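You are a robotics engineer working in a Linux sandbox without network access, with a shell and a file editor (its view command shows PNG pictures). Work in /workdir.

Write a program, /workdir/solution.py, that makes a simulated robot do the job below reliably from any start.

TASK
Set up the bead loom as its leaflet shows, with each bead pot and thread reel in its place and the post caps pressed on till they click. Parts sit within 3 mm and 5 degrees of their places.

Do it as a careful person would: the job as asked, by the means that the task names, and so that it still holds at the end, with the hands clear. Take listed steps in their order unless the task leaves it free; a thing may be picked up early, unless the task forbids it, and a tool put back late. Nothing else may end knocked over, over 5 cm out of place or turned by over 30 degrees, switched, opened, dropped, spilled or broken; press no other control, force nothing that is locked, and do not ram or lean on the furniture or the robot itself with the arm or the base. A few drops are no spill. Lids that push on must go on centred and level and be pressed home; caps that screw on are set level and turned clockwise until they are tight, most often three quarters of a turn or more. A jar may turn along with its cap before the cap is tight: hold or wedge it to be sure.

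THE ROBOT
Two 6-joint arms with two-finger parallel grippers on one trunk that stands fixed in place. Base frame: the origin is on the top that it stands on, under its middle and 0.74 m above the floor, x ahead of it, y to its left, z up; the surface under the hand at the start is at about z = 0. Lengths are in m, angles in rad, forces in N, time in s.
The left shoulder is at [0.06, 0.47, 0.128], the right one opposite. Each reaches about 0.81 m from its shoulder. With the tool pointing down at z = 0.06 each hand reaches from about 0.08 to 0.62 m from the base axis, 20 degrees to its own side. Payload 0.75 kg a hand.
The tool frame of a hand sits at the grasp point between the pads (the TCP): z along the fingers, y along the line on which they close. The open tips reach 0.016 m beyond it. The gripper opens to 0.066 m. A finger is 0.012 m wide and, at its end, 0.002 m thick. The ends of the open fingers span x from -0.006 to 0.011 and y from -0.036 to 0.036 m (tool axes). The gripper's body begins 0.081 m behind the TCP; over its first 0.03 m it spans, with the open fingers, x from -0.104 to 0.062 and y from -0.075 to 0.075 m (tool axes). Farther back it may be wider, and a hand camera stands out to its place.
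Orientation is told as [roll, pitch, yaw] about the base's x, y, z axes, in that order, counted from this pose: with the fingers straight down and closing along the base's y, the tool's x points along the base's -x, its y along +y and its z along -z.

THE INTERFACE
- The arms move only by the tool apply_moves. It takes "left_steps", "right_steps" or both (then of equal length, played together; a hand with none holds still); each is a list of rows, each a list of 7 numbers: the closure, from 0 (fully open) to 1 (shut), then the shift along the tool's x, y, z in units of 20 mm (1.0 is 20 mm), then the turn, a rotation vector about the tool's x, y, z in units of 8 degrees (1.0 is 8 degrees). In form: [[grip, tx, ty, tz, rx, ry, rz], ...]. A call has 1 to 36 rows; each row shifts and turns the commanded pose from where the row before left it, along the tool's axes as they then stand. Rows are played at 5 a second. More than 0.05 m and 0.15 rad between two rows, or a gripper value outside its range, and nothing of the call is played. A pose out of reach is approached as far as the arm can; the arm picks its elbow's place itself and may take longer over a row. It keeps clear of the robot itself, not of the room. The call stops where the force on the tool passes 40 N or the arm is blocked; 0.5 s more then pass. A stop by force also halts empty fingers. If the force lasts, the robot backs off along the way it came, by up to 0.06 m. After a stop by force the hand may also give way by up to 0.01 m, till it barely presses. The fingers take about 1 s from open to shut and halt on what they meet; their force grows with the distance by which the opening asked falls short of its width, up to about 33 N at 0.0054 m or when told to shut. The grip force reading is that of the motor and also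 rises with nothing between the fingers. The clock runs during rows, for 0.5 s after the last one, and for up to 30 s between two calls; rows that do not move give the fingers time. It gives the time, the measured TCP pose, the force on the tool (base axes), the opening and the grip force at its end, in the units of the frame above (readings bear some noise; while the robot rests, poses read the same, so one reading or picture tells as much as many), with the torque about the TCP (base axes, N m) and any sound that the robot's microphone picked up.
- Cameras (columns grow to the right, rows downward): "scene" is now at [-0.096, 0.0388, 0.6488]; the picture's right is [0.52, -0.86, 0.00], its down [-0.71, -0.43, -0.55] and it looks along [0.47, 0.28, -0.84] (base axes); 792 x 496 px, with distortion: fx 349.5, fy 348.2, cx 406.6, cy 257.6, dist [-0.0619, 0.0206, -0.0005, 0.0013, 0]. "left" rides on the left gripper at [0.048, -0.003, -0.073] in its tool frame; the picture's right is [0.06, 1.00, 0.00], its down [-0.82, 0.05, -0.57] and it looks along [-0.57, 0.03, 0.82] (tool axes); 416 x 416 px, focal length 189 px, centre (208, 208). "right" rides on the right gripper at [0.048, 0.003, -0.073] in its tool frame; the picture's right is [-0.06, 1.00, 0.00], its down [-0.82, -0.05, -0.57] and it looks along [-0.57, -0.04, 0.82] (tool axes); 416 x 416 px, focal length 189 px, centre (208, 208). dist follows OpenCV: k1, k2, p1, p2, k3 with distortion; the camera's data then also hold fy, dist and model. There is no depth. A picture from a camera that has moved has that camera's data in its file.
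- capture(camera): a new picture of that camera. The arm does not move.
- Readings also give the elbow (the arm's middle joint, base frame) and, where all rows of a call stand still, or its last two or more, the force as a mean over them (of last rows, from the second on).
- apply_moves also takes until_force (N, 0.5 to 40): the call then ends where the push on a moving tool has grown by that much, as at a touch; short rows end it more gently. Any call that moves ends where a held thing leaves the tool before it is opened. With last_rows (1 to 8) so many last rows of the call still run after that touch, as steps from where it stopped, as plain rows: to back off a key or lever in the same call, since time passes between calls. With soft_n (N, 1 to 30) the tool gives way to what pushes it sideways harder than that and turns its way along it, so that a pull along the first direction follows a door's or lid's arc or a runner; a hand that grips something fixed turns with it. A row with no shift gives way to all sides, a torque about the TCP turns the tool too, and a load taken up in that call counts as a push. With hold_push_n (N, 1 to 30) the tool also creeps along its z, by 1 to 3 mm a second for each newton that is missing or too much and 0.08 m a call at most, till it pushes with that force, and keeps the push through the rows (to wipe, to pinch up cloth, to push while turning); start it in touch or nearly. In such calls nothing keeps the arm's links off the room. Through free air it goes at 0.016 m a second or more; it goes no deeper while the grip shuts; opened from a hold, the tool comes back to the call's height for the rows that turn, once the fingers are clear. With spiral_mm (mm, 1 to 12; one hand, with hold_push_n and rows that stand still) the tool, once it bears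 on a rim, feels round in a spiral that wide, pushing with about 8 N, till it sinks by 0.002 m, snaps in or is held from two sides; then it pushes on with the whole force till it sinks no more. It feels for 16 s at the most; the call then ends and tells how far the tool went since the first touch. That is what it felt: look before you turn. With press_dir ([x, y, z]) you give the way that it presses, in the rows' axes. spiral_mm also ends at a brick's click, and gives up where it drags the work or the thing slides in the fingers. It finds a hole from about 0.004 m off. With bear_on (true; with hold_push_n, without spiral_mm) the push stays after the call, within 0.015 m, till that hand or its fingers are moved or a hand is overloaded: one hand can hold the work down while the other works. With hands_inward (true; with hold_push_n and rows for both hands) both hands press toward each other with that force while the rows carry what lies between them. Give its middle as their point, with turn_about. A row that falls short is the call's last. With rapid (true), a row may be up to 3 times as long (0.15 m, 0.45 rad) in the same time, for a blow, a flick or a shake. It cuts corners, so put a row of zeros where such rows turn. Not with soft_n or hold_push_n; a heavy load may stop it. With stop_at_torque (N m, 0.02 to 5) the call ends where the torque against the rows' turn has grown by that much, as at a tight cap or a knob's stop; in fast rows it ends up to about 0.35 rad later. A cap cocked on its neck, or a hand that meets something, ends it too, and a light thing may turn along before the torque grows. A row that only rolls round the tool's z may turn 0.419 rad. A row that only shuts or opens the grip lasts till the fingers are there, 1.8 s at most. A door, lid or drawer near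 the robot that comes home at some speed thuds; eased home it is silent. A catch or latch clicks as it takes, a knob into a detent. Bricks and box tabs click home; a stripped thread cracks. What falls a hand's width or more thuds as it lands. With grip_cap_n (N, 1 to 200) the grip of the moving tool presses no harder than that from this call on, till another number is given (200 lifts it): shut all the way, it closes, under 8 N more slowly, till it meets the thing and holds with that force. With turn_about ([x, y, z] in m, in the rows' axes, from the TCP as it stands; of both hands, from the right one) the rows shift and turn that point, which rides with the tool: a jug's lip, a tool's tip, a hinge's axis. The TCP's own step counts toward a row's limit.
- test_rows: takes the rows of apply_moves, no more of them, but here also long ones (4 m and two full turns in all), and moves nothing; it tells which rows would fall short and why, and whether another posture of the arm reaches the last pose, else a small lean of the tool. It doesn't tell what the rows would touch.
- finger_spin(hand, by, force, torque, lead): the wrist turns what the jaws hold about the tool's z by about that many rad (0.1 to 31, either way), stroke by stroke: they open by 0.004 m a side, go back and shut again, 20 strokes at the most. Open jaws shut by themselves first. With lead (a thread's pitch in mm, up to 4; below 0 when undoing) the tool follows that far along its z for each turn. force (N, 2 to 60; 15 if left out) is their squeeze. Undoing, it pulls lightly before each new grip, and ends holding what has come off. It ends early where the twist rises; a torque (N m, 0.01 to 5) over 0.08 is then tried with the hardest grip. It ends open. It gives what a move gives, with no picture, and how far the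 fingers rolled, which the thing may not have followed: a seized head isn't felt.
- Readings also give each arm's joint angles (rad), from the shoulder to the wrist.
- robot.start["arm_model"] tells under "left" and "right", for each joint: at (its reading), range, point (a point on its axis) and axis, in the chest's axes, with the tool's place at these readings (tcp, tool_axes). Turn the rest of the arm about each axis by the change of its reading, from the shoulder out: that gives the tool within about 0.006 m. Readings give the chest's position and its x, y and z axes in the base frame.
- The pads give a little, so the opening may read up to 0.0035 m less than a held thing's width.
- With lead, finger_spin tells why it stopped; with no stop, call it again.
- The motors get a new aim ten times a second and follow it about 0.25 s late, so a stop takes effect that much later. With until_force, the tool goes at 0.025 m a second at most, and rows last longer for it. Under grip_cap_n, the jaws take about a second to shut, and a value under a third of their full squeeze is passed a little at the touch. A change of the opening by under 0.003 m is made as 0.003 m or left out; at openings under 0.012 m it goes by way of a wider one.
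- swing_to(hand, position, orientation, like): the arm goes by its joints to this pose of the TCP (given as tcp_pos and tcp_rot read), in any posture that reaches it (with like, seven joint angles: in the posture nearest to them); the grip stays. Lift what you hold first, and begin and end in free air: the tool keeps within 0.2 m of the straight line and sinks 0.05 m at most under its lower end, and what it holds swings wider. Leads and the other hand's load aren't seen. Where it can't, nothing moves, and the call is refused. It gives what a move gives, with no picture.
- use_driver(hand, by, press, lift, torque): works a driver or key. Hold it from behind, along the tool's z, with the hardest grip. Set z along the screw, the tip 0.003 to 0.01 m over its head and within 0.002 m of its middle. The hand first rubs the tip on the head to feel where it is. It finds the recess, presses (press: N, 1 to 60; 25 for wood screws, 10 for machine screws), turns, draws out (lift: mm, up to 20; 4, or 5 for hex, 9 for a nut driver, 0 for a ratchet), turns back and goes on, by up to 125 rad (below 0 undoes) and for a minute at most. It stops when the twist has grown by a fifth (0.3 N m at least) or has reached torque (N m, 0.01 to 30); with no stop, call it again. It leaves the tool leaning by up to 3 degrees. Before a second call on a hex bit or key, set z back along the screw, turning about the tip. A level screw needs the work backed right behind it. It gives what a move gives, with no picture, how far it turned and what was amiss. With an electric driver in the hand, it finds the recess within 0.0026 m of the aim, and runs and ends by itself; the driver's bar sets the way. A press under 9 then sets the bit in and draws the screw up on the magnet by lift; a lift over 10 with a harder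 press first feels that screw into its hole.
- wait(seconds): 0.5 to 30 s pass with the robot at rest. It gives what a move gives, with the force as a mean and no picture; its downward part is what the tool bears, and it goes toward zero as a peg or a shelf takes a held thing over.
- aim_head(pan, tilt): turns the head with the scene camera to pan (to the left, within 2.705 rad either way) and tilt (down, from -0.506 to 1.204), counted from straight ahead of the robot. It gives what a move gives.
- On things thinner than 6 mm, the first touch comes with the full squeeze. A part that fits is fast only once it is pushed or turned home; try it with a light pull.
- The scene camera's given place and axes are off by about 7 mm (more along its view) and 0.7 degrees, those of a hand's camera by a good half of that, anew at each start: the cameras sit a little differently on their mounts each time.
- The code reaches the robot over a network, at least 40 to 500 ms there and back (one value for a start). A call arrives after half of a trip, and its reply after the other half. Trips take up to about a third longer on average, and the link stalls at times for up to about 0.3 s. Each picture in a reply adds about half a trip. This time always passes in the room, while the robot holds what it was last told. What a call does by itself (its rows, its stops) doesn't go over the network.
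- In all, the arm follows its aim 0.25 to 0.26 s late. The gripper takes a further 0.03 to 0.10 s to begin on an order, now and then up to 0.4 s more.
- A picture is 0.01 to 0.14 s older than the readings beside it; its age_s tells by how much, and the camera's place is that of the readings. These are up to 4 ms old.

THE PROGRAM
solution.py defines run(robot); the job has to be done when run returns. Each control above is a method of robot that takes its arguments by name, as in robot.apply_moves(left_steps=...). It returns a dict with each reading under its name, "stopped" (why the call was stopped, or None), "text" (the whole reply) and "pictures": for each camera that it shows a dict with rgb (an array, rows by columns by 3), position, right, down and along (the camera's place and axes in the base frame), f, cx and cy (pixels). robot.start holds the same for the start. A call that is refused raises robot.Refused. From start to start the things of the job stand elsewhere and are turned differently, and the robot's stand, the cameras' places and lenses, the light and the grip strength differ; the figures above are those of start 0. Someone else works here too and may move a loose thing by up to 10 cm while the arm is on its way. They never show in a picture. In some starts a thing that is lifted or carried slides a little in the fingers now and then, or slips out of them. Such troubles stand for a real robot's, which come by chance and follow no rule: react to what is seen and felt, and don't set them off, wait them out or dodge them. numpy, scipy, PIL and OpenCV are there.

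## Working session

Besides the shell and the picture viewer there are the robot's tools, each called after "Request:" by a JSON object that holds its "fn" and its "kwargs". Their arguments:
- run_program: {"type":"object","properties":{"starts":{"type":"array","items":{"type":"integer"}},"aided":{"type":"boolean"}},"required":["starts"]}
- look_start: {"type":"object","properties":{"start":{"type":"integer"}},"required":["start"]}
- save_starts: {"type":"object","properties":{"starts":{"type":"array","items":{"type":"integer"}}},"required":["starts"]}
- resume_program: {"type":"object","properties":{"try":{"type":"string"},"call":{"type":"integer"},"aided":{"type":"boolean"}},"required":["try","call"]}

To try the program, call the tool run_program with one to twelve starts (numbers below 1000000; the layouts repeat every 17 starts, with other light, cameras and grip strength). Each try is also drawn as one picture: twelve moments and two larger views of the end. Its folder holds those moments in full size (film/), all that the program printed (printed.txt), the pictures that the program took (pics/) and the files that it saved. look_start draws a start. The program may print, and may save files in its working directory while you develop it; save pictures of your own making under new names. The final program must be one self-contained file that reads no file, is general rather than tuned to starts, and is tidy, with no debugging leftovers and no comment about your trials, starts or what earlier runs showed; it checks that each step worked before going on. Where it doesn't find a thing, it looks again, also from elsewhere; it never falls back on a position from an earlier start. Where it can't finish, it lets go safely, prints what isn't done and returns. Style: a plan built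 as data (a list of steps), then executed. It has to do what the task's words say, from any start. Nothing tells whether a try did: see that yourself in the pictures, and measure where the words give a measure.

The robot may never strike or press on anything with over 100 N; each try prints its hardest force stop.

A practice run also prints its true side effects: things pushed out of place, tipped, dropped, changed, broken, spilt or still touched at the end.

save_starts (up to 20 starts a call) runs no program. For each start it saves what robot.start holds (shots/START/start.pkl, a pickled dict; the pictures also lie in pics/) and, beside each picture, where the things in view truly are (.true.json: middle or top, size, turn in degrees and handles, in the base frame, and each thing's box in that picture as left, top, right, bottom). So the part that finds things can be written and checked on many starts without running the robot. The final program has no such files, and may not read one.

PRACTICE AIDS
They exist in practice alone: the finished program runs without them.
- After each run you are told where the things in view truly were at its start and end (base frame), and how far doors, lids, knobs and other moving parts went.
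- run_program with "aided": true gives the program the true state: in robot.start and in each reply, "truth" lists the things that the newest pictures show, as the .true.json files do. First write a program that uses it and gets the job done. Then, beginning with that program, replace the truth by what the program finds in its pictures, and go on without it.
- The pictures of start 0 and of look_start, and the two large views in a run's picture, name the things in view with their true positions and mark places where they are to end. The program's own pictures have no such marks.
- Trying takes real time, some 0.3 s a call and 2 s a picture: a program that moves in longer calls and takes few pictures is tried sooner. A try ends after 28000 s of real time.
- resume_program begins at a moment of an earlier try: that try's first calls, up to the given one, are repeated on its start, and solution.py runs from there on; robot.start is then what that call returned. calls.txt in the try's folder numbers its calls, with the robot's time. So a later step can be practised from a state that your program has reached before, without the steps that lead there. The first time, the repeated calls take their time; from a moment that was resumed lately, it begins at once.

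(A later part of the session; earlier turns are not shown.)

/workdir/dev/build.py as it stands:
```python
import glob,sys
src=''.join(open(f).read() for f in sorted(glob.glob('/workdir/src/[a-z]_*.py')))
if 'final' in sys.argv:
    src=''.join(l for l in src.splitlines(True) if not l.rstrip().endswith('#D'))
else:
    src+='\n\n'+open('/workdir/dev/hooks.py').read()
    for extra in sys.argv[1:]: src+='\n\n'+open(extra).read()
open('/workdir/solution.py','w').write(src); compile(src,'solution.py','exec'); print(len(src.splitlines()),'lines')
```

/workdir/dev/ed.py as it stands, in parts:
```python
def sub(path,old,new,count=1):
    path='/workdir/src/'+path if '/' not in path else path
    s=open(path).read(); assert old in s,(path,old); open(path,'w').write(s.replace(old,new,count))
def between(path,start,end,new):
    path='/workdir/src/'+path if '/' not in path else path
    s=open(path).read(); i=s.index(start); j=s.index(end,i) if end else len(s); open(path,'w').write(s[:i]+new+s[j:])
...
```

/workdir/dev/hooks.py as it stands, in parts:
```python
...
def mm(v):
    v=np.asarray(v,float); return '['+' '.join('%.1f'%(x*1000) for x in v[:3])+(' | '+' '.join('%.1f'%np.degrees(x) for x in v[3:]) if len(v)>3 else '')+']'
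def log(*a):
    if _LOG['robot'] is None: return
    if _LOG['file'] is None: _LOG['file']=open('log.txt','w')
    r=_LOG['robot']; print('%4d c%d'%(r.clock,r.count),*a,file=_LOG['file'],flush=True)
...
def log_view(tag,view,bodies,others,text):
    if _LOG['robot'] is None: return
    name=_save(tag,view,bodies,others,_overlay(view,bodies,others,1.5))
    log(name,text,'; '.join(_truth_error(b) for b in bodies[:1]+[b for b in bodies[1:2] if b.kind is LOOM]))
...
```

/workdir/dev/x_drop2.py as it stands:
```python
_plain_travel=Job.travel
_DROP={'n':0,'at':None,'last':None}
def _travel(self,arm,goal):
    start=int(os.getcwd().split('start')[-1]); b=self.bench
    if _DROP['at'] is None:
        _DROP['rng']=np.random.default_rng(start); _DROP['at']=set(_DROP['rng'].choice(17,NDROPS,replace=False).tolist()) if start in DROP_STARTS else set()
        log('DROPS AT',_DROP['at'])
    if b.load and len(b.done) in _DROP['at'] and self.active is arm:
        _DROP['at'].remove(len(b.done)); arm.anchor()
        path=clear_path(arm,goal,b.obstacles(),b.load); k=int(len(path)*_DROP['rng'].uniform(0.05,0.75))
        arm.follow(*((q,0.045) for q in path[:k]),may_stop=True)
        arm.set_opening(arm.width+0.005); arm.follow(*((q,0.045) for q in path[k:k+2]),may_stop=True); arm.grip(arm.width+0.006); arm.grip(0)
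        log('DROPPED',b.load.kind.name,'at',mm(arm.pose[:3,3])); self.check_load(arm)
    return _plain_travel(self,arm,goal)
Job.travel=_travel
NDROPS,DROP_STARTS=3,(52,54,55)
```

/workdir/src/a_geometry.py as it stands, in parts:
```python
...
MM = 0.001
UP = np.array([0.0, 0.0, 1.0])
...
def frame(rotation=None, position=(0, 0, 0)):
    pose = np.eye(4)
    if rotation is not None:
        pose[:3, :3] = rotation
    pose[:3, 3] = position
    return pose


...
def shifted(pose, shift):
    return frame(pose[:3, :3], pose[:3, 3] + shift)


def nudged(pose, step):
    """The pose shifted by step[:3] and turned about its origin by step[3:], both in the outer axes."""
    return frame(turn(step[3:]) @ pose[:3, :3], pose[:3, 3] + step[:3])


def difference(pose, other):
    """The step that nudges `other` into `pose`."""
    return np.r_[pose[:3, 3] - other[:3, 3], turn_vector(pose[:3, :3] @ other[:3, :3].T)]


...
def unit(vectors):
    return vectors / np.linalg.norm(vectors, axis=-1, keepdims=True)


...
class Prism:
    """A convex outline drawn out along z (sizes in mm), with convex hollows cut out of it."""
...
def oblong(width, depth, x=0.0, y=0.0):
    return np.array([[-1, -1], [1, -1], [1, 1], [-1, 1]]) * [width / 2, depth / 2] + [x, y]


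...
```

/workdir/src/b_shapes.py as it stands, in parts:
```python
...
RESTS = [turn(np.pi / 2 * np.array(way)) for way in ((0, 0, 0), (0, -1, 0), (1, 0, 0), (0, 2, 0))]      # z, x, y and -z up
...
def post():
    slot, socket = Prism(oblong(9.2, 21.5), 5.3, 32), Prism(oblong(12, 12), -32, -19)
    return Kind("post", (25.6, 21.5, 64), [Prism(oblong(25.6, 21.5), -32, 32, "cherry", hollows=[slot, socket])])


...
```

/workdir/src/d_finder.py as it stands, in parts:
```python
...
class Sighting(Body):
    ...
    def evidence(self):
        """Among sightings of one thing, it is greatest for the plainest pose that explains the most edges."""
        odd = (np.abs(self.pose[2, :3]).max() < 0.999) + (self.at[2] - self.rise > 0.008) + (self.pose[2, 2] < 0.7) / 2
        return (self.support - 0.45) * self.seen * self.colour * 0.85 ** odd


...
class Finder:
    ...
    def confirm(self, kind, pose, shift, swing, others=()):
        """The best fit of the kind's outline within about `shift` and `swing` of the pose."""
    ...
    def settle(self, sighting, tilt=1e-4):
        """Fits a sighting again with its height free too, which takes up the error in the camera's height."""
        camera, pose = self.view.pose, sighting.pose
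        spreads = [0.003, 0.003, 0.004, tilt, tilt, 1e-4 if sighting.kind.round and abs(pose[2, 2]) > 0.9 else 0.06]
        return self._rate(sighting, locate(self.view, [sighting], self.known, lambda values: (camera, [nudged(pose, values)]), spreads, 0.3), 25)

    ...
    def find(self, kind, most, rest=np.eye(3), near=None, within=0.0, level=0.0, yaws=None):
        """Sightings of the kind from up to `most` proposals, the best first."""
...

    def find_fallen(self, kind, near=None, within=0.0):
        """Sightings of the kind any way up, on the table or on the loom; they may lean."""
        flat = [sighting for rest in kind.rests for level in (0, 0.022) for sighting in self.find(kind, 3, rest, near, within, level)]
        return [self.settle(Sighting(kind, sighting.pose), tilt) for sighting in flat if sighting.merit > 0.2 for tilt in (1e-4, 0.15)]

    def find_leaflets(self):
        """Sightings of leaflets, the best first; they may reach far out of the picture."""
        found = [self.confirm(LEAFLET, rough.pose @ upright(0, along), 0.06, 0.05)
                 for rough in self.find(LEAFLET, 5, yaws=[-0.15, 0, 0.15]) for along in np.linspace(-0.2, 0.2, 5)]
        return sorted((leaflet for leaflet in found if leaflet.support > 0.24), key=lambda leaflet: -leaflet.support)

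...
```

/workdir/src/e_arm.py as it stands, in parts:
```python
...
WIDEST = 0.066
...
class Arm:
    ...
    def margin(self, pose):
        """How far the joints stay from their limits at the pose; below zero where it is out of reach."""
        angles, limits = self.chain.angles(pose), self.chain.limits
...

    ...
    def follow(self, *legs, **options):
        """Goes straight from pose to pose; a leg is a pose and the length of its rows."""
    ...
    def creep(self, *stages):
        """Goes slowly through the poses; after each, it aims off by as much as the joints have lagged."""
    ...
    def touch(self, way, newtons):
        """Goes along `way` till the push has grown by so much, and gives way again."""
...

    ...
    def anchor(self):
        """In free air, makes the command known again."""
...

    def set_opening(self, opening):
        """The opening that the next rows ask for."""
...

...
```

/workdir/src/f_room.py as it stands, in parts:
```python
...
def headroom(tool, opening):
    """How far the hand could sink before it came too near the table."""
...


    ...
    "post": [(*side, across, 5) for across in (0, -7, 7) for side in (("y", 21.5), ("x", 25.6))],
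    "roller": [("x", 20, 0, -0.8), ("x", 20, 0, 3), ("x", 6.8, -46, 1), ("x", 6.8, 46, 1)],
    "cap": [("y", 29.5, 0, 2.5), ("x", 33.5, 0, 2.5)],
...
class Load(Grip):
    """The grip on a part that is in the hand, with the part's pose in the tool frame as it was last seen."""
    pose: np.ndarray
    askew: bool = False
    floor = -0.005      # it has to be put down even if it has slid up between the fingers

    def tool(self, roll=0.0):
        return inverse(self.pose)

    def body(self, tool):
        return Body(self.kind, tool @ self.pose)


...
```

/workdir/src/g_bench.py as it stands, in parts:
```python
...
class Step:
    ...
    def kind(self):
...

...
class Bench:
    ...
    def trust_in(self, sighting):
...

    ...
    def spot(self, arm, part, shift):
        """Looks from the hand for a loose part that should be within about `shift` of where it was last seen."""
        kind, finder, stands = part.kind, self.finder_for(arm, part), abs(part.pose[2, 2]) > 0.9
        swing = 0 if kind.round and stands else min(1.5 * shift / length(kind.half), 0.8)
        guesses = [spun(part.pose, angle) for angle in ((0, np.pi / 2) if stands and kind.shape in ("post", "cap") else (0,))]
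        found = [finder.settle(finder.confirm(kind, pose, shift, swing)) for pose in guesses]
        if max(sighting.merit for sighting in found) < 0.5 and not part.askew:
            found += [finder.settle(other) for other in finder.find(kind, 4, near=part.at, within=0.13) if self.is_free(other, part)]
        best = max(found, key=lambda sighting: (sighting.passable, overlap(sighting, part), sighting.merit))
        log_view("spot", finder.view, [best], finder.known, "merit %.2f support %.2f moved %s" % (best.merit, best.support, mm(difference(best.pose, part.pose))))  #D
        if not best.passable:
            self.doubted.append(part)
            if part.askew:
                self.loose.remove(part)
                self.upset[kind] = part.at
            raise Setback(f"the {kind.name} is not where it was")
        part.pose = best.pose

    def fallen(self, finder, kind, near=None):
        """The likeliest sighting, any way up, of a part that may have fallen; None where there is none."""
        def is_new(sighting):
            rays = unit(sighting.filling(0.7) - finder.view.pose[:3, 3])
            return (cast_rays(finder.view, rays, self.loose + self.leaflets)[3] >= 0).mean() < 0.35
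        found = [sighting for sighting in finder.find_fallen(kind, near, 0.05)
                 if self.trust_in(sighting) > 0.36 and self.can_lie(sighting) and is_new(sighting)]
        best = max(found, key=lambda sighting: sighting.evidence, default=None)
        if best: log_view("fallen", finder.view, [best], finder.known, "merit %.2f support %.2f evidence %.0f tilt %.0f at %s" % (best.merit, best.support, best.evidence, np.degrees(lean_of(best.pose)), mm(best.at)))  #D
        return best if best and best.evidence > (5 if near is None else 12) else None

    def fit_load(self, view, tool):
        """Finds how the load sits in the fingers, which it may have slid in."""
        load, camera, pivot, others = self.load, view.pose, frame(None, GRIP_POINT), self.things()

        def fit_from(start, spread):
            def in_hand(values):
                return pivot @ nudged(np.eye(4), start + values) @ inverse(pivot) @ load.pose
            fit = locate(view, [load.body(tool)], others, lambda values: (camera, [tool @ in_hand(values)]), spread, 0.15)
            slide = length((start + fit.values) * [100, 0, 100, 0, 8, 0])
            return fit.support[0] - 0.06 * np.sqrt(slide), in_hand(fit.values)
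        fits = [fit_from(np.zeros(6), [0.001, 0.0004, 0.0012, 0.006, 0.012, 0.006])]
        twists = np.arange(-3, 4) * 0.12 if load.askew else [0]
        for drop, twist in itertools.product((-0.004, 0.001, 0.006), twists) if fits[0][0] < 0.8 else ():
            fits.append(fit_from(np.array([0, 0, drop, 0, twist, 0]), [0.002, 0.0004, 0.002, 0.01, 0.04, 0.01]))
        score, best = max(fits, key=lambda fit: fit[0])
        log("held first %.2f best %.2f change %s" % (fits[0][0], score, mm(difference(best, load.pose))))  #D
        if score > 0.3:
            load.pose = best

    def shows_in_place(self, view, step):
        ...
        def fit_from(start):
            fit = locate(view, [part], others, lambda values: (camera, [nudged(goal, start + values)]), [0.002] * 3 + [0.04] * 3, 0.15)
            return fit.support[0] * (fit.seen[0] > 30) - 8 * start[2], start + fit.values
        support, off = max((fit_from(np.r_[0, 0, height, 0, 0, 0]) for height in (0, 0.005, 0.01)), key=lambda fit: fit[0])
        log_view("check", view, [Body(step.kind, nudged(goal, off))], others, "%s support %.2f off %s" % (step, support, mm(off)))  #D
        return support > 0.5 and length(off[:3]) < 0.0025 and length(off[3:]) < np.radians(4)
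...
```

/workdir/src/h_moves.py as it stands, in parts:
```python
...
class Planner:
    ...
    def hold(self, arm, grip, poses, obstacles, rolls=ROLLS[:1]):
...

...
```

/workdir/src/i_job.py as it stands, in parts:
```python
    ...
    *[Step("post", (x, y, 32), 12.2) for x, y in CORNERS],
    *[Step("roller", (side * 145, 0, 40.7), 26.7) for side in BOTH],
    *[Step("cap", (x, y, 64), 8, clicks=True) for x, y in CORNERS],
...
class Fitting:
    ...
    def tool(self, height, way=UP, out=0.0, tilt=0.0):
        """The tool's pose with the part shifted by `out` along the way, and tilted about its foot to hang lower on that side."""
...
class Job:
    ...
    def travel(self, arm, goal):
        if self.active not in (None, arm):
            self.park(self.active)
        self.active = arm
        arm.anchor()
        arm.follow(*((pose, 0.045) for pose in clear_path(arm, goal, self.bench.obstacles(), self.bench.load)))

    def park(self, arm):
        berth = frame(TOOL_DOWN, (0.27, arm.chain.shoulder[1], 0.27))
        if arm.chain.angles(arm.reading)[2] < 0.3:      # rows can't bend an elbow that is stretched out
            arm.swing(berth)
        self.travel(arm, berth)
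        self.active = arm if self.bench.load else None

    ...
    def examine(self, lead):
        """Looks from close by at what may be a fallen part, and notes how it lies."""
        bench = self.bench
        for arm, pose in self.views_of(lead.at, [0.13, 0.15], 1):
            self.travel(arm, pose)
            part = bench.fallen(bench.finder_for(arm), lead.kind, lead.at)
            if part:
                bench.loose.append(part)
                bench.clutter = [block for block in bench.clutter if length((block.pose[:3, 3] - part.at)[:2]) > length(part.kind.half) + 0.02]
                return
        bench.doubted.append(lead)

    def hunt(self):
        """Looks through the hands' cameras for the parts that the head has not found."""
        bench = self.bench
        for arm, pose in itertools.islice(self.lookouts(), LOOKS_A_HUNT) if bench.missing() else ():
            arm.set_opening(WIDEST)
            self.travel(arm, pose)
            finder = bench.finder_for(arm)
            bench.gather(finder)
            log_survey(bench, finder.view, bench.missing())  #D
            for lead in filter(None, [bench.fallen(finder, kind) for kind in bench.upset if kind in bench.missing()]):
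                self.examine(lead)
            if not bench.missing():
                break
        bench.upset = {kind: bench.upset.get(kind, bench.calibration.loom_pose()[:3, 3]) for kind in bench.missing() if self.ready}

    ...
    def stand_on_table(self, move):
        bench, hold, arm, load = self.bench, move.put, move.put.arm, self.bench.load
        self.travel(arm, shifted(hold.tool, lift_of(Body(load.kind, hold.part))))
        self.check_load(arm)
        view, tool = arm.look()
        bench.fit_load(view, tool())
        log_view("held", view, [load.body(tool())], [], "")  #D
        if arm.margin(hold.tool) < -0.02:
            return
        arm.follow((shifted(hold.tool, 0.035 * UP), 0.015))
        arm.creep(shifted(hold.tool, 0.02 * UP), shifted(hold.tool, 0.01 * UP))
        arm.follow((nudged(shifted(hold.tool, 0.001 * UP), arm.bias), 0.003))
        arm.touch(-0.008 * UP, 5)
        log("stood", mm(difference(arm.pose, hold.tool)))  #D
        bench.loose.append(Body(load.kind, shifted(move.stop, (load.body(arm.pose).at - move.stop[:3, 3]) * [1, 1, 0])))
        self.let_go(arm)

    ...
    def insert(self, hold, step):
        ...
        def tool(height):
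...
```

```bash
cd /workdir && python3 - <<'E'
import sys; sys.path.insert(0,'dev')
from ed import *
sub(G,'''            return fit.support[0] * (fit.seen[0] > 30) - 8 * start[2], start + fit.values
        support, off = max((fit_from(np.r_[0, 0, height, 0, 0, 0]) for height in (0, 0.005, 0.01)), key=lambda fit: fit[0])
''','''            return fit.support[0] * (fit.seen[0] > 30) - 0.12 * (start[2] > 0), start + fit.values
        heights = np.array([0, 0.5, 1]) * max(step.depth, 12) * MM
        support, off = max((fit_from(np.r_[0, 0, height, 0, 0, 0]) for height in heights), key=lambda fit: fit[0])
''')
sub(I,'(side * 145, 0, 40.7), 26.7)','(side * 145, 0, 41.7), 25.7)')
sub(B,'Prism(oblong(9.2, 21.5), 5.3, 32)','Prism(oblong(9.2, 21.5), 6, 32)')
sub(G,'''        twists = np.arange(-3, 4) * 0.12 if load.askew else [0]
        for drop, twist in itertools.product((-0.004, 0.001, 0.006), twists) if fits[0][0] < 0.8 else ():
            fits.append(fit_from(np.array([0, 0, drop, 0, twist, 0]), [0.002, 0.0004, 0.002, 0.01, 0.04, 0.01]))
''','''        down, twists = unit(tool[2, :3] * [-1, 0, -1]), np.arange(-3, 4) * 0.12 if load.askew else [0]
        for drop, twist in itertools.product(np.arange(-4, 17, 5) * MM, twists) if fits[0][0] < 0.8 else ():
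            fits.append(fit_from(np.r_[drop * down, 0, twist, 0], [0.002, 0.0004, 0.002, 0.01, 0.04, 0.01]))
''')
sub(F,'("x", 20, 0, -0.8)','("x", 20, 0, -1.6)')
sub(I,'''        self.active = arm
        arm.anchor()
''','''        self.active = arm
        if not self.bench.load:
            arm.set_opening(WIDEST)
        arm.anchor()
''')
s=open(I).read()
s=s.replace('''            arm.set_opening(WIDEST)
            self.travel(''','''            self.travel(''').replace('''        arm.set_opening(WIDEST)
        self.travel(''','''        self.travel(''')
open(I,'w').write(s)
sub(G,'''        log_view("spot", finder.view''','''        upended = finder.settle(Sighting(kind, best.pose @ frame(RESTS[3])))
        if kind.shape not in ("reel", "roller") and upended.evidence > 1.05 * best.evidence + 3:
            best = upended
        log_view("spot", finder.view''')
sub(F,"    floor = -0.005      # it has to be put down even if it has slid up between the fingers","    floor = -0.02       # it has to be put down even if it has slid up between the fingers")
sub(I,'''        if arm.margin(hold.tool) < -0.02:
            return
        arm.follow((shifted(hold.tool, 0.035 * UP), 0.015))
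        arm.creep(shifted(hold.tool, 0.02 * UP), shifted(hold.tool, 0.01 * UP))
        arm.follow((nudged(shifted(hold.tool, 0.001 * UP), arm.bias), 0.003))
        arm.touch(-0.008 * UP, 5)
        log("stood", mm(difference(arm.pose, hold.tool)))  #D
''','''        low = shifted(hold.tool, max(-headroom(hold.tool, load.width) - 0.002, 0) * UP)
        if arm.margin(low) < -0.02:
            return
        arm.follow((shifted(low, 0.035 * UP), 0.015))
        arm.creep(shifted(low, 0.02 * UP), shifted(low, 0.01 * UP))
        arm.follow((nudged(shifted(low, 0.001 * UP), arm.bias), 0.003))
        arm.touch(-0.008 * UP, 5)
        log("stood", mm(difference(arm.pose, low)))  #D
''')
E
grep -n "WIDEST" src/i_job.py; python3 dev/t37.py | grep "^ev\|^merit" | cut -c1-200; cat dev/t36.py
```

```text
108:            arm.set_opening(WIDEST)
198:            arm.set_opening(WIDEST)
277:        arm.set_opening(WIDEST)
353:        arm.set_opening(WIDEST)
367:        arm.set_opening(WIDEST)
377:        arm.set_opening(WIDEST)
merit 1 fhead pos 20 bad 27 fhand pos 37 bad [5, 9, 14, 15, 20, 30, 33, 36, 39] fnear pos 36 bad [2, 5, 9, 14, 15, 18, 20, 30, 33, 39, 41]
merit 0.9 fhead pos 21 bad 27 fhand pos 37 bad [2, 5, 9, 14, 15, 28, 30, 33, 36, 39] fnear pos 35 bad [2, 5, 9, 12, 14, 15, 20, 30, 33, 36, 39, 41]
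merit 0.8 fhead pos 21 bad 27 fhand pos 36 bad [2, 5, 6, 9, 12, 14, 15, 24, 28, 30, 33, 36, 39] fnear pos 34 bad [2, 5, 9, 12, 14, 15, 20, 30, 33, 36, 37, 39, 41]
ev 1 fhead pos 24 bad 23 fhand pos 38 bad [1, 5, 14, 15, 20, 30, 33, 39] fnear pos 38 bad [5, 14, 15, 18, 20, 30, 39, 41]
ev 0.9 fhead pos 26 bad 22 fhand pos 38 bad [5, 14, 15, 20, 30, 33, 39] fnear pos 38 bad [5, 14, 15, 18, 20, 30, 39, 41]
ev 0.8 fhead pos 27 bad 22 fhand pos 38 bad [5, 14, 15, 20, 30, 33, 39] fnear pos 38 bad [5, 14, 15, 18, 20, 30, 39, 41]
ev.5 1 fhead pos 20 bad 27 fhand pos 37 bad [1, 5, 14, 15, 18, 20, 30, 32, 33, 39] fnear pos 39 bad [5, 15, 18, 20, 30, 39, 41]
ev.5 0.9 fhead pos 26 bad 22 fhand pos 38 bad [5, 14, 15, 20, 30, 33, 39] fnear pos 38 bad [5, 14, 15, 18, 20, 30, 39, 41]
ev.5 0.8 fhead pos 27 bad 22 fhand pos 38 bad [5, 14, 15, 20, 30, 33, 39] fnear pos 38 bad [5, 14, 15, 18, 20, 30, 39, 41]
ev55 1 fhead pos 21 bad 27 fhand pos 37 bad [5, 14, 15, 18, 20, 30, 32, 33, 39] fnear pos 37 bad [5, 14, 15, 18, 20, 30, 33, 39, 41]
ev55 0.9 fhead pos 25 bad 23 fhand pos 37 bad [5, 14, 15, 20, 30, 32, 33, 39] fnear pos 37 bad [5, 14, 15, 18, 20, 30, 33, 39, 41]
ev55 0.8 fhead pos 27 bad 22 fhand pos 38 bad [5, 14, 15, 20, 30, 33, 36, 39] fnear pos 37 bad [5, 14, 15, 18, 20, 30, 33, 39, 41]
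evs 1 fhead pos 22 bad 26 fhand pos 37 bad [5, 14, 15, 20, 30, 32, 33, 36, 39] fnear pos 37 bad [5, 14, 15, 18, 20, 30, 33, 39, 41]
evs 0.9 fhead pos 26 bad 23 fhand pos 38 bad [5, 9, 14, 15, 20, 30, 33, 36, 39] fnear pos 37 bad [5, 14, 15, 18, 20, 30, 33, 39, 41]
evs 0.8 fhead pos 27 bad 22 fhand pos 38 bad [5, 9, 14, 15, 20, 30, 33, 36, 39] fnear pos 37 bad [5, 9, 14, 15, 18, 20, 30, 33, 39, 41]
evs2 1 fhead pos 23 bad 25 fhand pos 37 bad [5, 14, 15, 20, 30, 32, 33, 39] fnear pos 38 bad [5, 14, 15, 18, 20, 30, 39, 41]
evs2 0.9 fhead pos 26 bad 23 fhand pos 38 bad [5, 14, 15, 20, 30, 33, 36, 39] fnear pos 38 bad [5, 14, 15, 18, 20, 30, 39, 41]
evs2 0.8 fhead pos 26 bad 23 fhand pos 39 bad [5, 9, 14, 15, 30, 33, 36, 39] fnear pos 37 bad [5, 9, 14, 15, 18, 20, 30, 33, 39, 41]
# fallen finder on run 020
import sys,time; sys.path.insert(0,'dev')
from load import *; from fallen import *
tags=sys.argv[1].split(','); only=[int(x) for x in sys.argv[2:]]
out={}
for i,c in enumerate(fallen_cases()):
    if only and i not in only: continue
    for tag in tags:
        if not c.get(tag): continue
        v,b,o,d=load_view(c['run'],c[tag]); k=KINDS[c['kind']]; t0=time.time()
        f=Finder(v,b+o); at=np.array(c['at'])
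        S=f.find_fallen(k,np.array(c['start']) if tag=='fhead' else at,0.4 if tag=='fhead' else 0.05)
        out[i,tag]=[(s.pose,s.support,s.seen,s.colour) for s in S]
        print(i,tag,len(S),'%.1fs'%(time.time()-t0),flush=True,end='; ')
pickle.dump(out,open('tmp/fall_%s.pkl'%tags[0],'wb'))Traceback (most recent call last):
  File "<stdin>", line 26, in <module>
FileNotFoundError: [Errno 2] No such file or directory: 'i_job.py'
```

```bash
cd /workdir && python3 - <<'E'
import sys; sys.path.insert(0,'dev')
from ed import *
s=open('src/'+I).read()
s=s.replace('''            arm.set_opening(WIDEST)
            self.travel(''','''            self.travel(''').replace('''        arm.set_opening(WIDEST)
        self.travel(''','''        self.travel(''')
open('src/'+I,'w').write(s)
sub(G,'''        log_view("spot", finder.view''','''        upended = finder.settle(Sighting(kind, best.pose @ frame(RESTS[3])))
        if kind.shape not in ("reel", "roller") and upended.evidence > 1.05 * best.evidence + 4:
            best = upended
        log_view("spot", finder.view''')
sub(F,"    floor = -0.005      # it has to be put down even if it has slid up between the fingers","    floor = -0.02       # it has to be put down even if it has slid up between the fingers")
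sub(I,'''        if arm.margin(hold.tool) < -0.02:
            return
        arm.follow((shifted(hold.tool, 0.035 * UP), 0.015))
        arm.creep(shifted(hold.tool, 0.02 * UP), shifted(hold.tool, 0.01 * UP))
        arm.follow((nudged(shifted(hold.tool, 0.001 * UP), arm.bias), 0.003))
        arm.touch(-0.008 * UP, 5)
        log("stood", mm(difference(arm.pose, hold.tool)))  #D
''','''        low = shifted(hold.tool, max(-headroom(hold.tool, load.width) - 0.002, 0) * UP)
        if arm.margin(low) < -0.02:
            return
        arm.follow((shifted(low, 0.035 * UP), 0.015))
        arm.creep(shifted(low, 0.02 * UP), shifted(low, 0.01 * UP))
        arm.follow((nudged(shifted(low, 0.001 * UP), arm.bias), 0.003))
        arm.touch(-0.008 * UP, 5)
        log("stood", mm(difference(arm.pose, low)))  #D
''')
sub(D,"self.seen * self.colour * 0.85 ** odd","self.seen * np.sqrt(self.colour) * 0.85 ** odd")
between(D,"    def find_fallen(","    def find_leaflets",'''    def find_fallen(self, kind, lead=None):
        """Sightings of the kind any way up, on the table or on the loom, and near the lead if there is one; they may lean."""
        rough = [sighting for rest in kind.rests for level in (0, 0.022) for sighting in self.find(kind, 3, rest, lead and lead.at, 0.05, level)]
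        rough += [self.confirm(kind, lead.pose, 0.01, 0.2)] if lead else []
        return [self.settle(Sighting(kind, sighting.pose), tilt) for sighting in rough if sighting.merit > 0.2 for tilt in (1e-4, 0.15)]

''')
sub(G,"def fallen(self, finder, kind, near=None):","def fallen(self, finder, kind, lead=None):")
sub(G,'''finder.find_fallen(kind, near, 0.05)
                 if self.trust_in(sighting) > 0.36 and''','''finder.find_fallen(kind, lead)
                 if sighting.passable and self.trust_in(sighting) > 0.3 and''')
sub(G,"(5 if near is None else 12)","(16 if lead else 7)")
sub(I,"lead.kind, lead.at)","lead.kind, lead)")
E
grep -n "WIDEST" src/i_job.py; cat dev/ed.py; grep -n "def nudged" -A6 src/a_geometry.py
```

```text
108:            arm.set_opening(WIDEST)
365:        arm.set_opening(WIDEST)
def sub(path,old,new,count=1):
    path='/workdir/src/'+path if '/' not in path else path
    s=open(path).read(); assert old in s,(path,old); open(path,'w').write(s.replace(old,new,count))
def between(path,start,end,new):
    path='/workdir/src/'+path if '/' not in path else path
    s=open(path).read(); i=s.index(start); j=s.index(end,i) if end else len(s); open(path,'w').write(s[:i]+new+s[j:])
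A,B,C,D,E,F,G,H,I='a_geometry.py b_shapes.py c_vision.py d_finder.py e_arm.py f_room.py g_bench.py h_moves.py i_job.py'.split()
52:def nudged(pose, step):
53-    """The pose shifted by step[:3] and turned about its origin by step[3:], both in the outer axes."""
54-    return frame(turn(step[3:]) @ pose[:3, :3], pose[:3, 3] + step[:3])
55-
56-
57-def difference(pose, other):
58-    """The step that nudges `other` into `pose`."""
```

```bash
cd /workdir && sed -i 's/^NDROPS,DROP_STARTS=.*/NDROPS,DROP_STARTS=1,range(61,200)/' dev/x_drop2.py && python3 dev/build.py dev/x_drop2.py && (timeout 280 python3 dev/t11.py 0 1 4 | cut -c1-400)
cp -r src /tmp/src_023
```

```text
2443 lines
0 wall 0.650 cpu 12 comb(-102, 0) DRAG 2.0 at [313.7 198.4 25.1] by [70.0 121.2 0.0] -> [61. 39. 31.]; p12; p24; R
1 wall 0.634 cpu 31 R; comb(50,298) l l12 r-0.44 s1 9/2/0; R; R; R; p-12
4 wall 0.608 cpu 21 comb(43,270) l l12 r-0.44 s0 8/0/0; R; p12; R; R
```

Request:
{"fn": "run_program", "kwargs": {"starts": [61,62,63,64,65,66,67,69], "aided": true}}

```text
start 61: the program ran to its end; ended at 978 s after 594 calls; force stops 0; side effects: none; picture: runs/023_start61/film.png
truly, at the start (base frame, m): loom base middle [0.267, 0.113, 0.024], turned -90.0 degrees; slotted post middle [0.305, 0.389, 0.032], turned -150.0 degrees; slotted post middle [0.096, 0.303, 0.032], turned -122.0 degrees; slotted post middle [0.407, 0.376, 0.032], turned 120.0 degrees; slotted post middle [0.225, 0.367, 0.032], turned -3.0 degrees; warp roller middle [0.409, 0.243, 0.012], turned 32.0 degrees; warp comb middle [0.294, 0.501, 0.03], turned 91.0 degrees; warp roller middle [0.389, 0.081, 0.012], turned -2.0 degrees; warp comb middle [0.468, 0.489, 0.03], turned 68.0 degrees; red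 bead pot middle [0.486, -0.173, 0.014], turned -139.0 degrees; white bead pot middle [0.278, -0.126, 0.014], turned -28.0 degrees; blue bead pot middle [0.071, -0.12, 0.014], turned -165.0 degrees; black thread reel middle [0.422, -0.099, 0.019], turned -76.0 degrees; yellow thread reel middle [0.141, 0.169, 0.019], turned -153.0 degrees; post cap middle [0.455, 0.056, 0.008], turned 1.0 degrees; post cap middle [0.219, -0.204, 0.008], turned -149.0 degrees
truly, at the end (base frame, m): loom base middle [0.265, 0.118, 0.024], turned -89.0 degrees; slotted post middle [0.314, -0.026, 0.051], turned 91.0 degrees; slotted post middle [0.221, -0.028, 0.051], turned -89.0 degrees; slotted post middle [0.217, 0.262, 0.051], turned 91.0 degrees; slotted post middle [0.309, 0.264, 0.051], turned -89.0 degrees; warp roller middle [0.263, 0.263, 0.061], turned 91.0 degrees; warp comb middle [0.263, 0.22, 0.049], turned 91.0 degrees; warp roller middle [0.267, -0.027, 0.061], turned 91.0 degrees; warp comb middle [0.266, 0.016, 0.049], turned 91.0 degrees; red bead pot middle [0.238, 0.173, 0.033], turned -154.0 degrees; white bead pot middle [0.239, 0.117, 0.033], turned 27.0 degrees; blue bead pot middle [0.24, 0.061, 0.033], turned 142.0 degrees; black thread reel middle [0.3, 0.154, 0.038], turned 177.0 degrees; yellow thread reel middle [0.301, 0.083, 0.038], turned 135.0 degrees; post cap middle [0.217, 0.262, 0.083], turned -89.0 degrees; post cap middle [0.221, -0.028, 0.083], turned 90.0 degrees
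The loom is set up.

start 62: the program ran to its end; ended at 1100 s after 555 calls; force stops 0; side effects: none; picture: runs/023_start62/film.png
truly, at the start (base frame, m): loom base middle [0.278, 0.084, 0.024], turned -86.0 degrees; slotted post middle [0.249, 0.463, 0.032], turned 111.0 degrees; slotted post middle [0.38, 0.335, 0.032], turned 120.0 degrees; slotted post middle [0.457, 0.305, 0.032], turned 52.0 degrees; slotted post middle [0.282, 0.391, 0.032], turned -152.0 degrees; warp roller middle [0.387, 0.221, 0.012], turned 0.0 degrees; warp comb middle [0.058, 0.28, 0.03], turned -130.0 degrees; warp roller middle [0.385, -0.015, 0.012], turned 0.0 degrees; warp comb middle [0.407, 0.394, 0.03], turned 83.0 degrees; red bead pot middle [0.16, -0.019, 0.014], turned -73.0 degrees; white bead pot middle [0.46, -0.102, 0.014], turned -30.0 degrees; blue bead pot middle [0.155, -0.215, 0.014], turned 73.0 degrees; black thread reel middle [0.451, 0.075, 0.019], turned 0.0 degrees; yellow thread reel middle [0.397, 0.109, 0.019], turned 168.0 degrees; post cap middle [0.343, -0.175, 0.008], turned 145.0 degrees; post cap middle [0.11, -0.124, 0.008], turned 11.0 degrees
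truly, at the end (base frame, m): loom base middle [0.276, 0.088, 0.024], turned -85.0 degrees; slotted post middle [0.31, 0.236, 0.051], turned 95.0 degrees; slotted post middle [0.218, 0.228, 0.051], turned 95.0 degrees; slotted post middle [0.243, -0.06, 0.051], turned -85.0 degrees; slotted post middle [0.334, -0.053, 0.051], turned -85.0 degrees; warp roller middle [0.264, 0.232, 0.061], turned 95.0 degrees; warp comb middle [0.284, -0.014, 0.049], turned -85.0 degrees; warp roller middle [0.288, -0.057, 0.061], turned 95.0 degrees; warp comb middle [0.268, 0.189, 0.049], turned 95.0 degrees; red bead pot middle [0.246, 0.141, 0.033], turned -141.0 degrees; white bead pot middle [0.25, 0.085, 0.033], turned 11.0 degrees; blue bead pot middle [0.255, 0.03, 0.033], turned 95.0 degrees; black thread reel middle [0.309, 0.125, 0.038], turned -11.0 degrees; yellow thread reel middle [0.315, 0.055, 0.038], turned 139.0 degrees; post cap middle [0.243, -0.06, 0.083], turned 95.0 degrees; post cap middle [0.334, -0.053, 0.083], turned -85.0 degrees
The loom is set up.

start 63: the program ran to its end; ended at 982 s after 572 calls; force stops 0; side effects: none; picture: runs/023_start63/film.png
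truly, at the start (base frame, m): loom base middle [0.27, 0.13, 0.024], turned -90.0 degrees; slotted post middle [0.308, 0.424, 0.032], turned 71.0 degrees; slotted post middle [0.147, 0.344, 0.032], turned 86.0 degrees; slotted post middle [0.351, 0.364, 0.032], turned -133.0 degrees; slotted post middle [0.366, 0.53, 0.032], turned -6.0 degrees; warp roller middle [0.44, 0.171, 0.012], turned 3.0 degrees; warp comb middle [0.213, 0.484, 0.03], turned 30.0 degrees; warp roller middle [0.411, -0.001, 0.012], turned -4.0 degrees; warp comb middle [0.42, 0.418, 0.03], turned 95.0 degrees; red bead pot middle [0.49, -0.207, 0.014], turned -108.0 degrees; white bead pot middle [0.098, -0.02, 0.014], turned 93.0 degrees; blue bead pot middle [0.26, -0.129, 0.014], turned -69.0 degrees; black thread reel middle [0.412, 0.293, 0.019], turned 112.0 degrees; yellow thread reel middle [0.414, 0.361, 0.019], turned 89.0 degrees; post cap middle [0.138, -0.094, 0.008], turned -70.0 degrees; post cap middle [0.148, 0.116, 0.008], turned -3.0 degrees
truly, at the end (base frame, m): loom base middle [0.267, 0.134, 0.024], turned -90.0 degrees; slotted post middle [0.314, 0.279, 0.051], turned -90.0 degrees; slotted post middle [0.313, -0.011, 0.051], turned -90.0 degrees; slotted post middle [0.222, 0.279, 0.051], turned 90.0 degrees; slotted post middle [0.221, -0.011, 0.051], turned -90.0 degrees; warp roller middle [0.269, 0.279, 0.061], turned 90.0 degrees; warp comb middle [0.267, 0.032, 0.049], turned 89.0 degrees; warp roller middle [0.268, -0.011, 0.061], turned 90.0 degrees; warp comb middle [0.268, 0.236, 0.049], turned 90.0 degrees; red bead pot middle [0.242, 0.19, 0.033], turned 35.0 degrees; white bead pot middle [0.242, 0.134, 0.033], turned 38.0 degrees; blue bead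 pot middle [0.242, 0.078, 0.033], turned -15.0 degrees; black thread reel middle [0.304, 0.169, 0.038], turned 75.0 degrees; yellow thread reel middle [0.303, 0.099, 0.038], turned 88.0 degrees; post cap middle [0.222, -0.011, 0.084], turned -90.0 degrees; post cap middle [0.222, 0.279, 0.083], turned 90.0 degrees
The loom is set up.

start 64: the program ran to its end; ended at 1230 s after 628 calls; force stops 0; side effects: none; picture: runs/023_start64/film.png
truly, at the start (base frame, m): loom base middle [0.279, 0.159, 0.024], turned -92.0 degrees; slotted post middle [0.476, 0.369, 0.032], turned 20.0 degrees; slotted post middle [0.026, 0.276, 0.032], turned -141.0 degrees; slotted post middle [0.06, 0.199, 0.032], turned -99.0 degrees; slotted post middle [0.314, 0.465, 0.032], turned 94.0 degrees; warp roller middle [0.425, 0.226, 0.012], turned -4.0 degrees; warp comb middle [0.252, 0.546, 0.03], turned -83.0 degrees; warp roller middle [0.385, 0.035, 0.012], turned 0.0 degrees; warp comb middle [0.434, 0.461, 0.03], turned -159.0 degrees; red bead pot middle [0.061, -0.111, 0.014], turned 28.0 degrees; white bead pot middle [0.263, -0.145, 0.014], turned 72.0 degrees; blue bead pot middle [0.344, -0.111, 0.014], turned 123.0 degrees; black thread reel middle [0.195, -0.048, 0.019], turned 27.0 degrees; yellow thread reel middle [0.43, 0.037, 0.019], turned 78.0 degrees; post cap middle [0.205, -0.108, 0.008], turned 4.0 degrees; post cap middle [0.416, -0.154, 0.008], turned -51.0 degrees
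truly, at the end (base frame, m): loom base middle [0.279, 0.159, 0.024], turned -92.0 degrees; slotted post middle [0.33, 0.302, 0.051], turned 88.0 degrees; slotted post middle [0.32, 0.013, 0.051], turned -92.0 degrees; slotted post middle [0.228, 0.016, 0.051], turned -92.0 degrees; slotted post middle [0.238, 0.305, 0.051], turned 89.0 degrees; warp roller middle [0.285, 0.304, 0.061], turned 88.0 degrees; warp comb middle [0.275, 0.057, 0.049], turned -92.0 degrees; warp roller middle [0.273, 0.014, 0.061], turned -92.0 degrees; warp comb middle [0.282, 0.261, 0.049], turned -93.0 degrees; red bead pot middle [0.255, 0.216, 0.033], turned -81.0 degrees; white bead pot middle [0.253, 0.16, 0.033], turned 88.0 degrees; blue bead pot middle [0.251, 0.104, 0.033], turned -169.0 degrees; black thread reel middle [0.316, 0.193, 0.038], turned -47.0 degrees; yellow thread reel middle [0.313, 0.123, 0.038], turned 58.0 degrees; post cap middle [0.33, 0.302, 0.083], turned -92.0 degrees; post cap middle [0.228, 0.016, 0.083], turned -92.0 degrees
The loom is set up.

start 65: the program ran to its end; ended at 1000 s after 624 calls; force stops 0; side effects: none; picture: runs/023_start65/film.png
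truly, at the start (base frame, m): loom base middle [0.29, 0.151, 0.024], turned -90.0 degrees; slotted post middle [0.178, 0.137, 0.032], turned 65.0 degrees; slotted post middle [0.329, 0.413, 0.032], turned 152.0 degrees; slotted post middle [0.148, 0.343, 0.032], turned -154.0 degrees; slotted post middle [0.442, 0.197, 0.032], turned -174.0 degrees; warp roller middle [0.389, 0.239, 0.012], turned -2.0 degrees; warp comb middle [0.042, 0.236, 0.03], turned 66.0 degrees; warp roller middle [0.401, -0.02, 0.012], turned -176.0 degrees; warp comb middle [0.397, 0.491, 0.03], turned 135.0 degrees; red bead pot middle [0.066, 0.093, 0.014], turned 115.0 degrees; white bead pot middle [0.409, -0.141, 0.014], turned -156.0 degrees; blue bead pot middle [0.323, -0.178, 0.014], turned 22.0 degrees; black thread reel middle [0.456, -0.031, 0.019], turned -170.0 degrees; yellow thread reel middle [0.44, 0.267, 0.019], turned 66.0 degrees; post cap middle [0.133, 0.067, 0.008], turned -94.0 degrees; post cap middle [0.234, -0.112, 0.008], turned -55.0 degrees
truly, at the end (base frame, m): loom base middle [0.29, 0.151, 0.024], turned -90.0 degrees; slotted post middle [0.245, 0.006, 0.051], turned -90.0 degrees; slotted post middle [0.245, 0.295, 0.051], turned 90.0 degrees; slotted post middle [0.337, 0.006, 0.051], turned 90.0 degrees; slotted post middle [0.337, 0.295, 0.051], turned 90.0 degrees; warp roller middle [0.292, 0.295, 0.061], turned 90.0 degrees; warp comb middle [0.29, 0.048, 0.049], turned 90.0 degrees; warp roller middle [0.291, 0.006, 0.061], turned -90.0 degrees; warp comb middle [0.291, 0.252, 0.049], turned 90.0 degrees; red bead pot middle [0.265, 0.207, 0.033], turned 170.0 degrees; white bead pot middle [0.264, 0.15, 0.033], turned -12.0 degrees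; blue bead pot middle [0.264, 0.094, 0.033], turned -64.0 degrees; black thread reel middle [0.327, 0.185, 0.038], turned 119.0 degrees; yellow thread reel middle [0.327, 0.115, 0.038], turned 13.0 degrees; post cap middle [0.245, 0.295, 0.083], turned 90.0 degrees; post cap middle [0.337, 0.295, 0.083], turned -90.0 degrees
The loom is set up.

start 66: the program ran to its end; ended at 1084 s after 627 calls; force stops 0; side effects: none; picture: runs/023_start66/film.png
truly, at the start (base frame, m): loom base middle [0.27, 0.13, 0.024], turned -90.0 degrees; slotted post middle [0.47, 0.376, 0.032], turned -115.0 degrees; slotted post middle [0.07, 0.318, 0.032], turned 47.0 degrees; slotted post middle [0.134, 0.185, 0.032], turned 67.0 degrees; slotted post middle [0.127, 0.302, 0.032], turned 50.0 degrees; warp roller middle [0.448, 0.176, 0.012], turned -7.0 degrees; warp comb middle [0.368, 0.459, 0.03], turned 117.0 degrees; warp roller middle [0.367, -0.02, 0.012], turned 2.0 degrees; warp comb middle [0.248, 0.527, 0.03], turned -35.0 degrees; red bead pot middle [0.361, -0.157, 0.014], turned -81.0 degrees; white bead pot middle [0.471, -0.199, 0.014], turned -155.0 degrees; blue bead pot middle [0.43, -0.117, 0.014], turned 162.0 degrees; black thread reel middle [0.132, 0.008, 0.019], turned 56.0 degrees; yellow thread reel middle [0.425, 0.296, 0.019], turned 95.0 degrees; post cap middle [0.462, -0.033, 0.008], turned -97.0 degrees; post cap middle [0.239, -0.213, 0.008], turned -36.0 degrees
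truly, at the end (base frame, m): loom base middle [0.27, 0.132, 0.024], turned -90.0 degrees; slotted post middle [0.225, 0.277, 0.051], turned 90.0 degrees; slotted post middle [0.316, -0.013, 0.051], turned -90.0 degrees; slotted post middle [0.317, 0.277, 0.051], turned -90.0 degrees; slotted post middle [0.224, -0.013, 0.051], turned 90.0 degrees; warp roller middle [0.272, 0.277, 0.061], turned 90.0 degrees; warp comb middle [0.271, 0.234, 0.049], turned 90.0 degrees; warp roller middle [0.272, -0.013, 0.061], turned 90.0 degrees; warp comb middle [0.27, 0.03, 0.049], turned -90.0 degrees; red bead pot middle [0.244, 0.188, 0.033], turned 42.0 degrees; white bead pot middle [0.245, 0.133, 0.033], turned -11.0 degrees; blue bead pot middle [0.245, 0.077, 0.033], turned -144.0 degrees; black thread reel middle [0.307, 0.166, 0.038], turned 164.0 degrees; yellow thread reel middle [0.306, 0.097, 0.038], turned 58.0 degrees; post cap middle [0.317, 0.277, 0.083], turned -90.0 degrees; post cap middle [0.316, -0.013, 0.083], turned -90.0 degrees
The loom is set up.

start 67: the program ran to its end; ended at 1136 s after 553 calls; force stops 0; side effects: none; picture: runs/023_start67/film.png
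truly, at the start (base frame, m): loom base middle [0.272, 0.103, 0.024], turned -87.0 degrees; slotted post middle [0.148, 0.198, 0.032], turned 98.0 degrees; slotted post middle [0.096, 0.306, 0.032], turned -8.0 degrees; slotted post middle [0.424, 0.18, 0.032], turned 123.0 degrees; slotted post middle [0.385, 0.397, 0.032], turned -83.0 degrees; warp roller middle [0.376, 0.225, 0.012], turned 0.0 degrees; warp comb middle [0.339, 0.347, 0.03], turned -87.0 degrees; warp roller middle [0.385, 0.035, 0.012], turned 0.0 degrees; warp comb middle [0.219, 0.381, 0.03], turned -71.0 degrees; red bead pot middle [0.434, 0.065, 0.014], turned 173.0 degrees; white bead pot middle [0.266, -0.148, 0.014], turned -108.0 degrees; blue bead pot middle [0.153, -0.076, 0.014], turned 58.0 degrees; black thread reel middle [0.323, -0.167, 0.019], turned -171.0 degrees; yellow thread reel middle [0.408, -0.125, 0.019], turned 5.0 degrees; post cap middle [0.545, -0.109, 0.008], turned -127.0 degrees; post cap middle [0.083, -0.103, 0.008], turned 86.0 degrees
truly, at the end (base frame, m): loom base middle [0.274, 0.104, 0.024], turned -87.0 degrees; slotted post middle [0.236, -0.043, 0.051], turned 93.0 degrees; slotted post middle [0.328, -0.038, 0.051], turned 93.0 degrees; slotted post middle [0.219, 0.246, 0.051], turned 93.0 degrees; slotted post middle [0.311, 0.251, 0.051], turned -87.0 degrees; warp roller middle [0.266, 0.249, 0.061], turned 94.0 degrees; warp comb middle [0.268, 0.206, 0.049], turned -87.0 degrees; warp roller middle [0.282, -0.04, 0.061], turned 94.0 degrees; warp comb middle [0.28, 0.002, 0.049], turned -87.0 degrees; red bead pot middle [0.245, 0.158, 0.033], turned 123.0 degrees; white bead pot middle [0.248, 0.102, 0.033], turned -174.0 degrees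; blue bead pot middle [0.251, 0.047, 0.033], turned 25.0 degrees; black thread reel middle [0.307, 0.141, 0.038], turned -24.0 degrees; yellow thread reel middle [0.311, 0.071, 0.038], turned 45.0 degrees; post cap middle [0.311, 0.251, 0.083], turned -87.0 degrees; post cap middle [0.219, 0.246, 0.083], turned -87.0 degrees
The loom is set up.

start 69: the program ran to its end; ended at 1094 s after 661 calls; force stops 0; side effects: none; picture: runs/023_start69/film.png
truly, at the start (base frame, m): loom base middle [0.283, 0.154, 0.024], turned -87.0 degrees; slotted post middle [0.095, 0.113, 0.032], turned -53.0 degrees; slotted post middle [0.446, 0.441, 0.032], turned -76.0 degrees; slotted post middle [0.162, 0.311, 0.032], turned 126.0 degrees; slotted post middle [0.106, 0.187, 0.032], turned 67.0 degrees; warp roller middle [0.213, 0.423, 0.012], turned 147.0 degrees; warp comb middle [0.047, 0.309, 0.03], turned 22.0 degrees; warp roller middle [0.428, 0.198, 0.012], turned -14.0 degrees; warp comb middle [0.355, 0.448, 0.03], turned 102.0 degrees; red bead pot middle [0.09, 0.028, 0.014], turned 88.0 degrees; white bead pot middle [0.202, -0.079, 0.014], turned -126.0 degrees; blue bead pot middle [0.252, -0.197, 0.014], turned -71.0 degrees; black thread reel middle [0.499, -0.15, 0.019], turned 144.0 degrees; yellow thread reel middle [0.332, -0.071, 0.019], turned -176.0 degrees; post cap middle [0.405, -0.053, 0.008], turned 24.0 degrees; post cap middle [0.418, -0.11, 0.008], turned 80.0 degrees
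truly, at the end (base frame, m): loom base middle [0.283, 0.154, 0.024], turned -87.0 degrees; slotted post middle [0.336, 0.012, 0.051], turned 93.0 degrees; slotted post middle [0.23, 0.296, 0.051], turned -87.0 degrees; slotted post middle [0.244, 0.007, 0.051], turned 92.0 degrees; slotted post middle [0.322, 0.301, 0.051], turned -87.0 degrees; warp roller middle [0.291, 0.01, 0.061], turned 93.0 degrees; warp comb middle [0.288, 0.052, 0.049], turned 93.0 degrees; warp roller middle [0.276, 0.299, 0.061], turned -87.0 degrees; warp comb middle [0.278, 0.256, 0.049], turned 93.0 degrees; red bead pot middle [0.254, 0.208, 0.033], turned 47.0 degrees; white bead pot middle [0.257, 0.153, 0.033], turned 136.0 degrees; blue bead pot middle [0.26, 0.097, 0.033], turned 166.0 degrees; black thread reel middle [0.317, 0.191, 0.038], turned 59.0 degrees; yellow thread reel middle [0.321, 0.121, 0.038], turned -155.0 degrees; post cap middle [0.23, 0.296, 0.083], turned -87.0 degrees; post cap middle [0.322, 0.301, 0.084], turned 93.0 degrees
The loom is set up.
```

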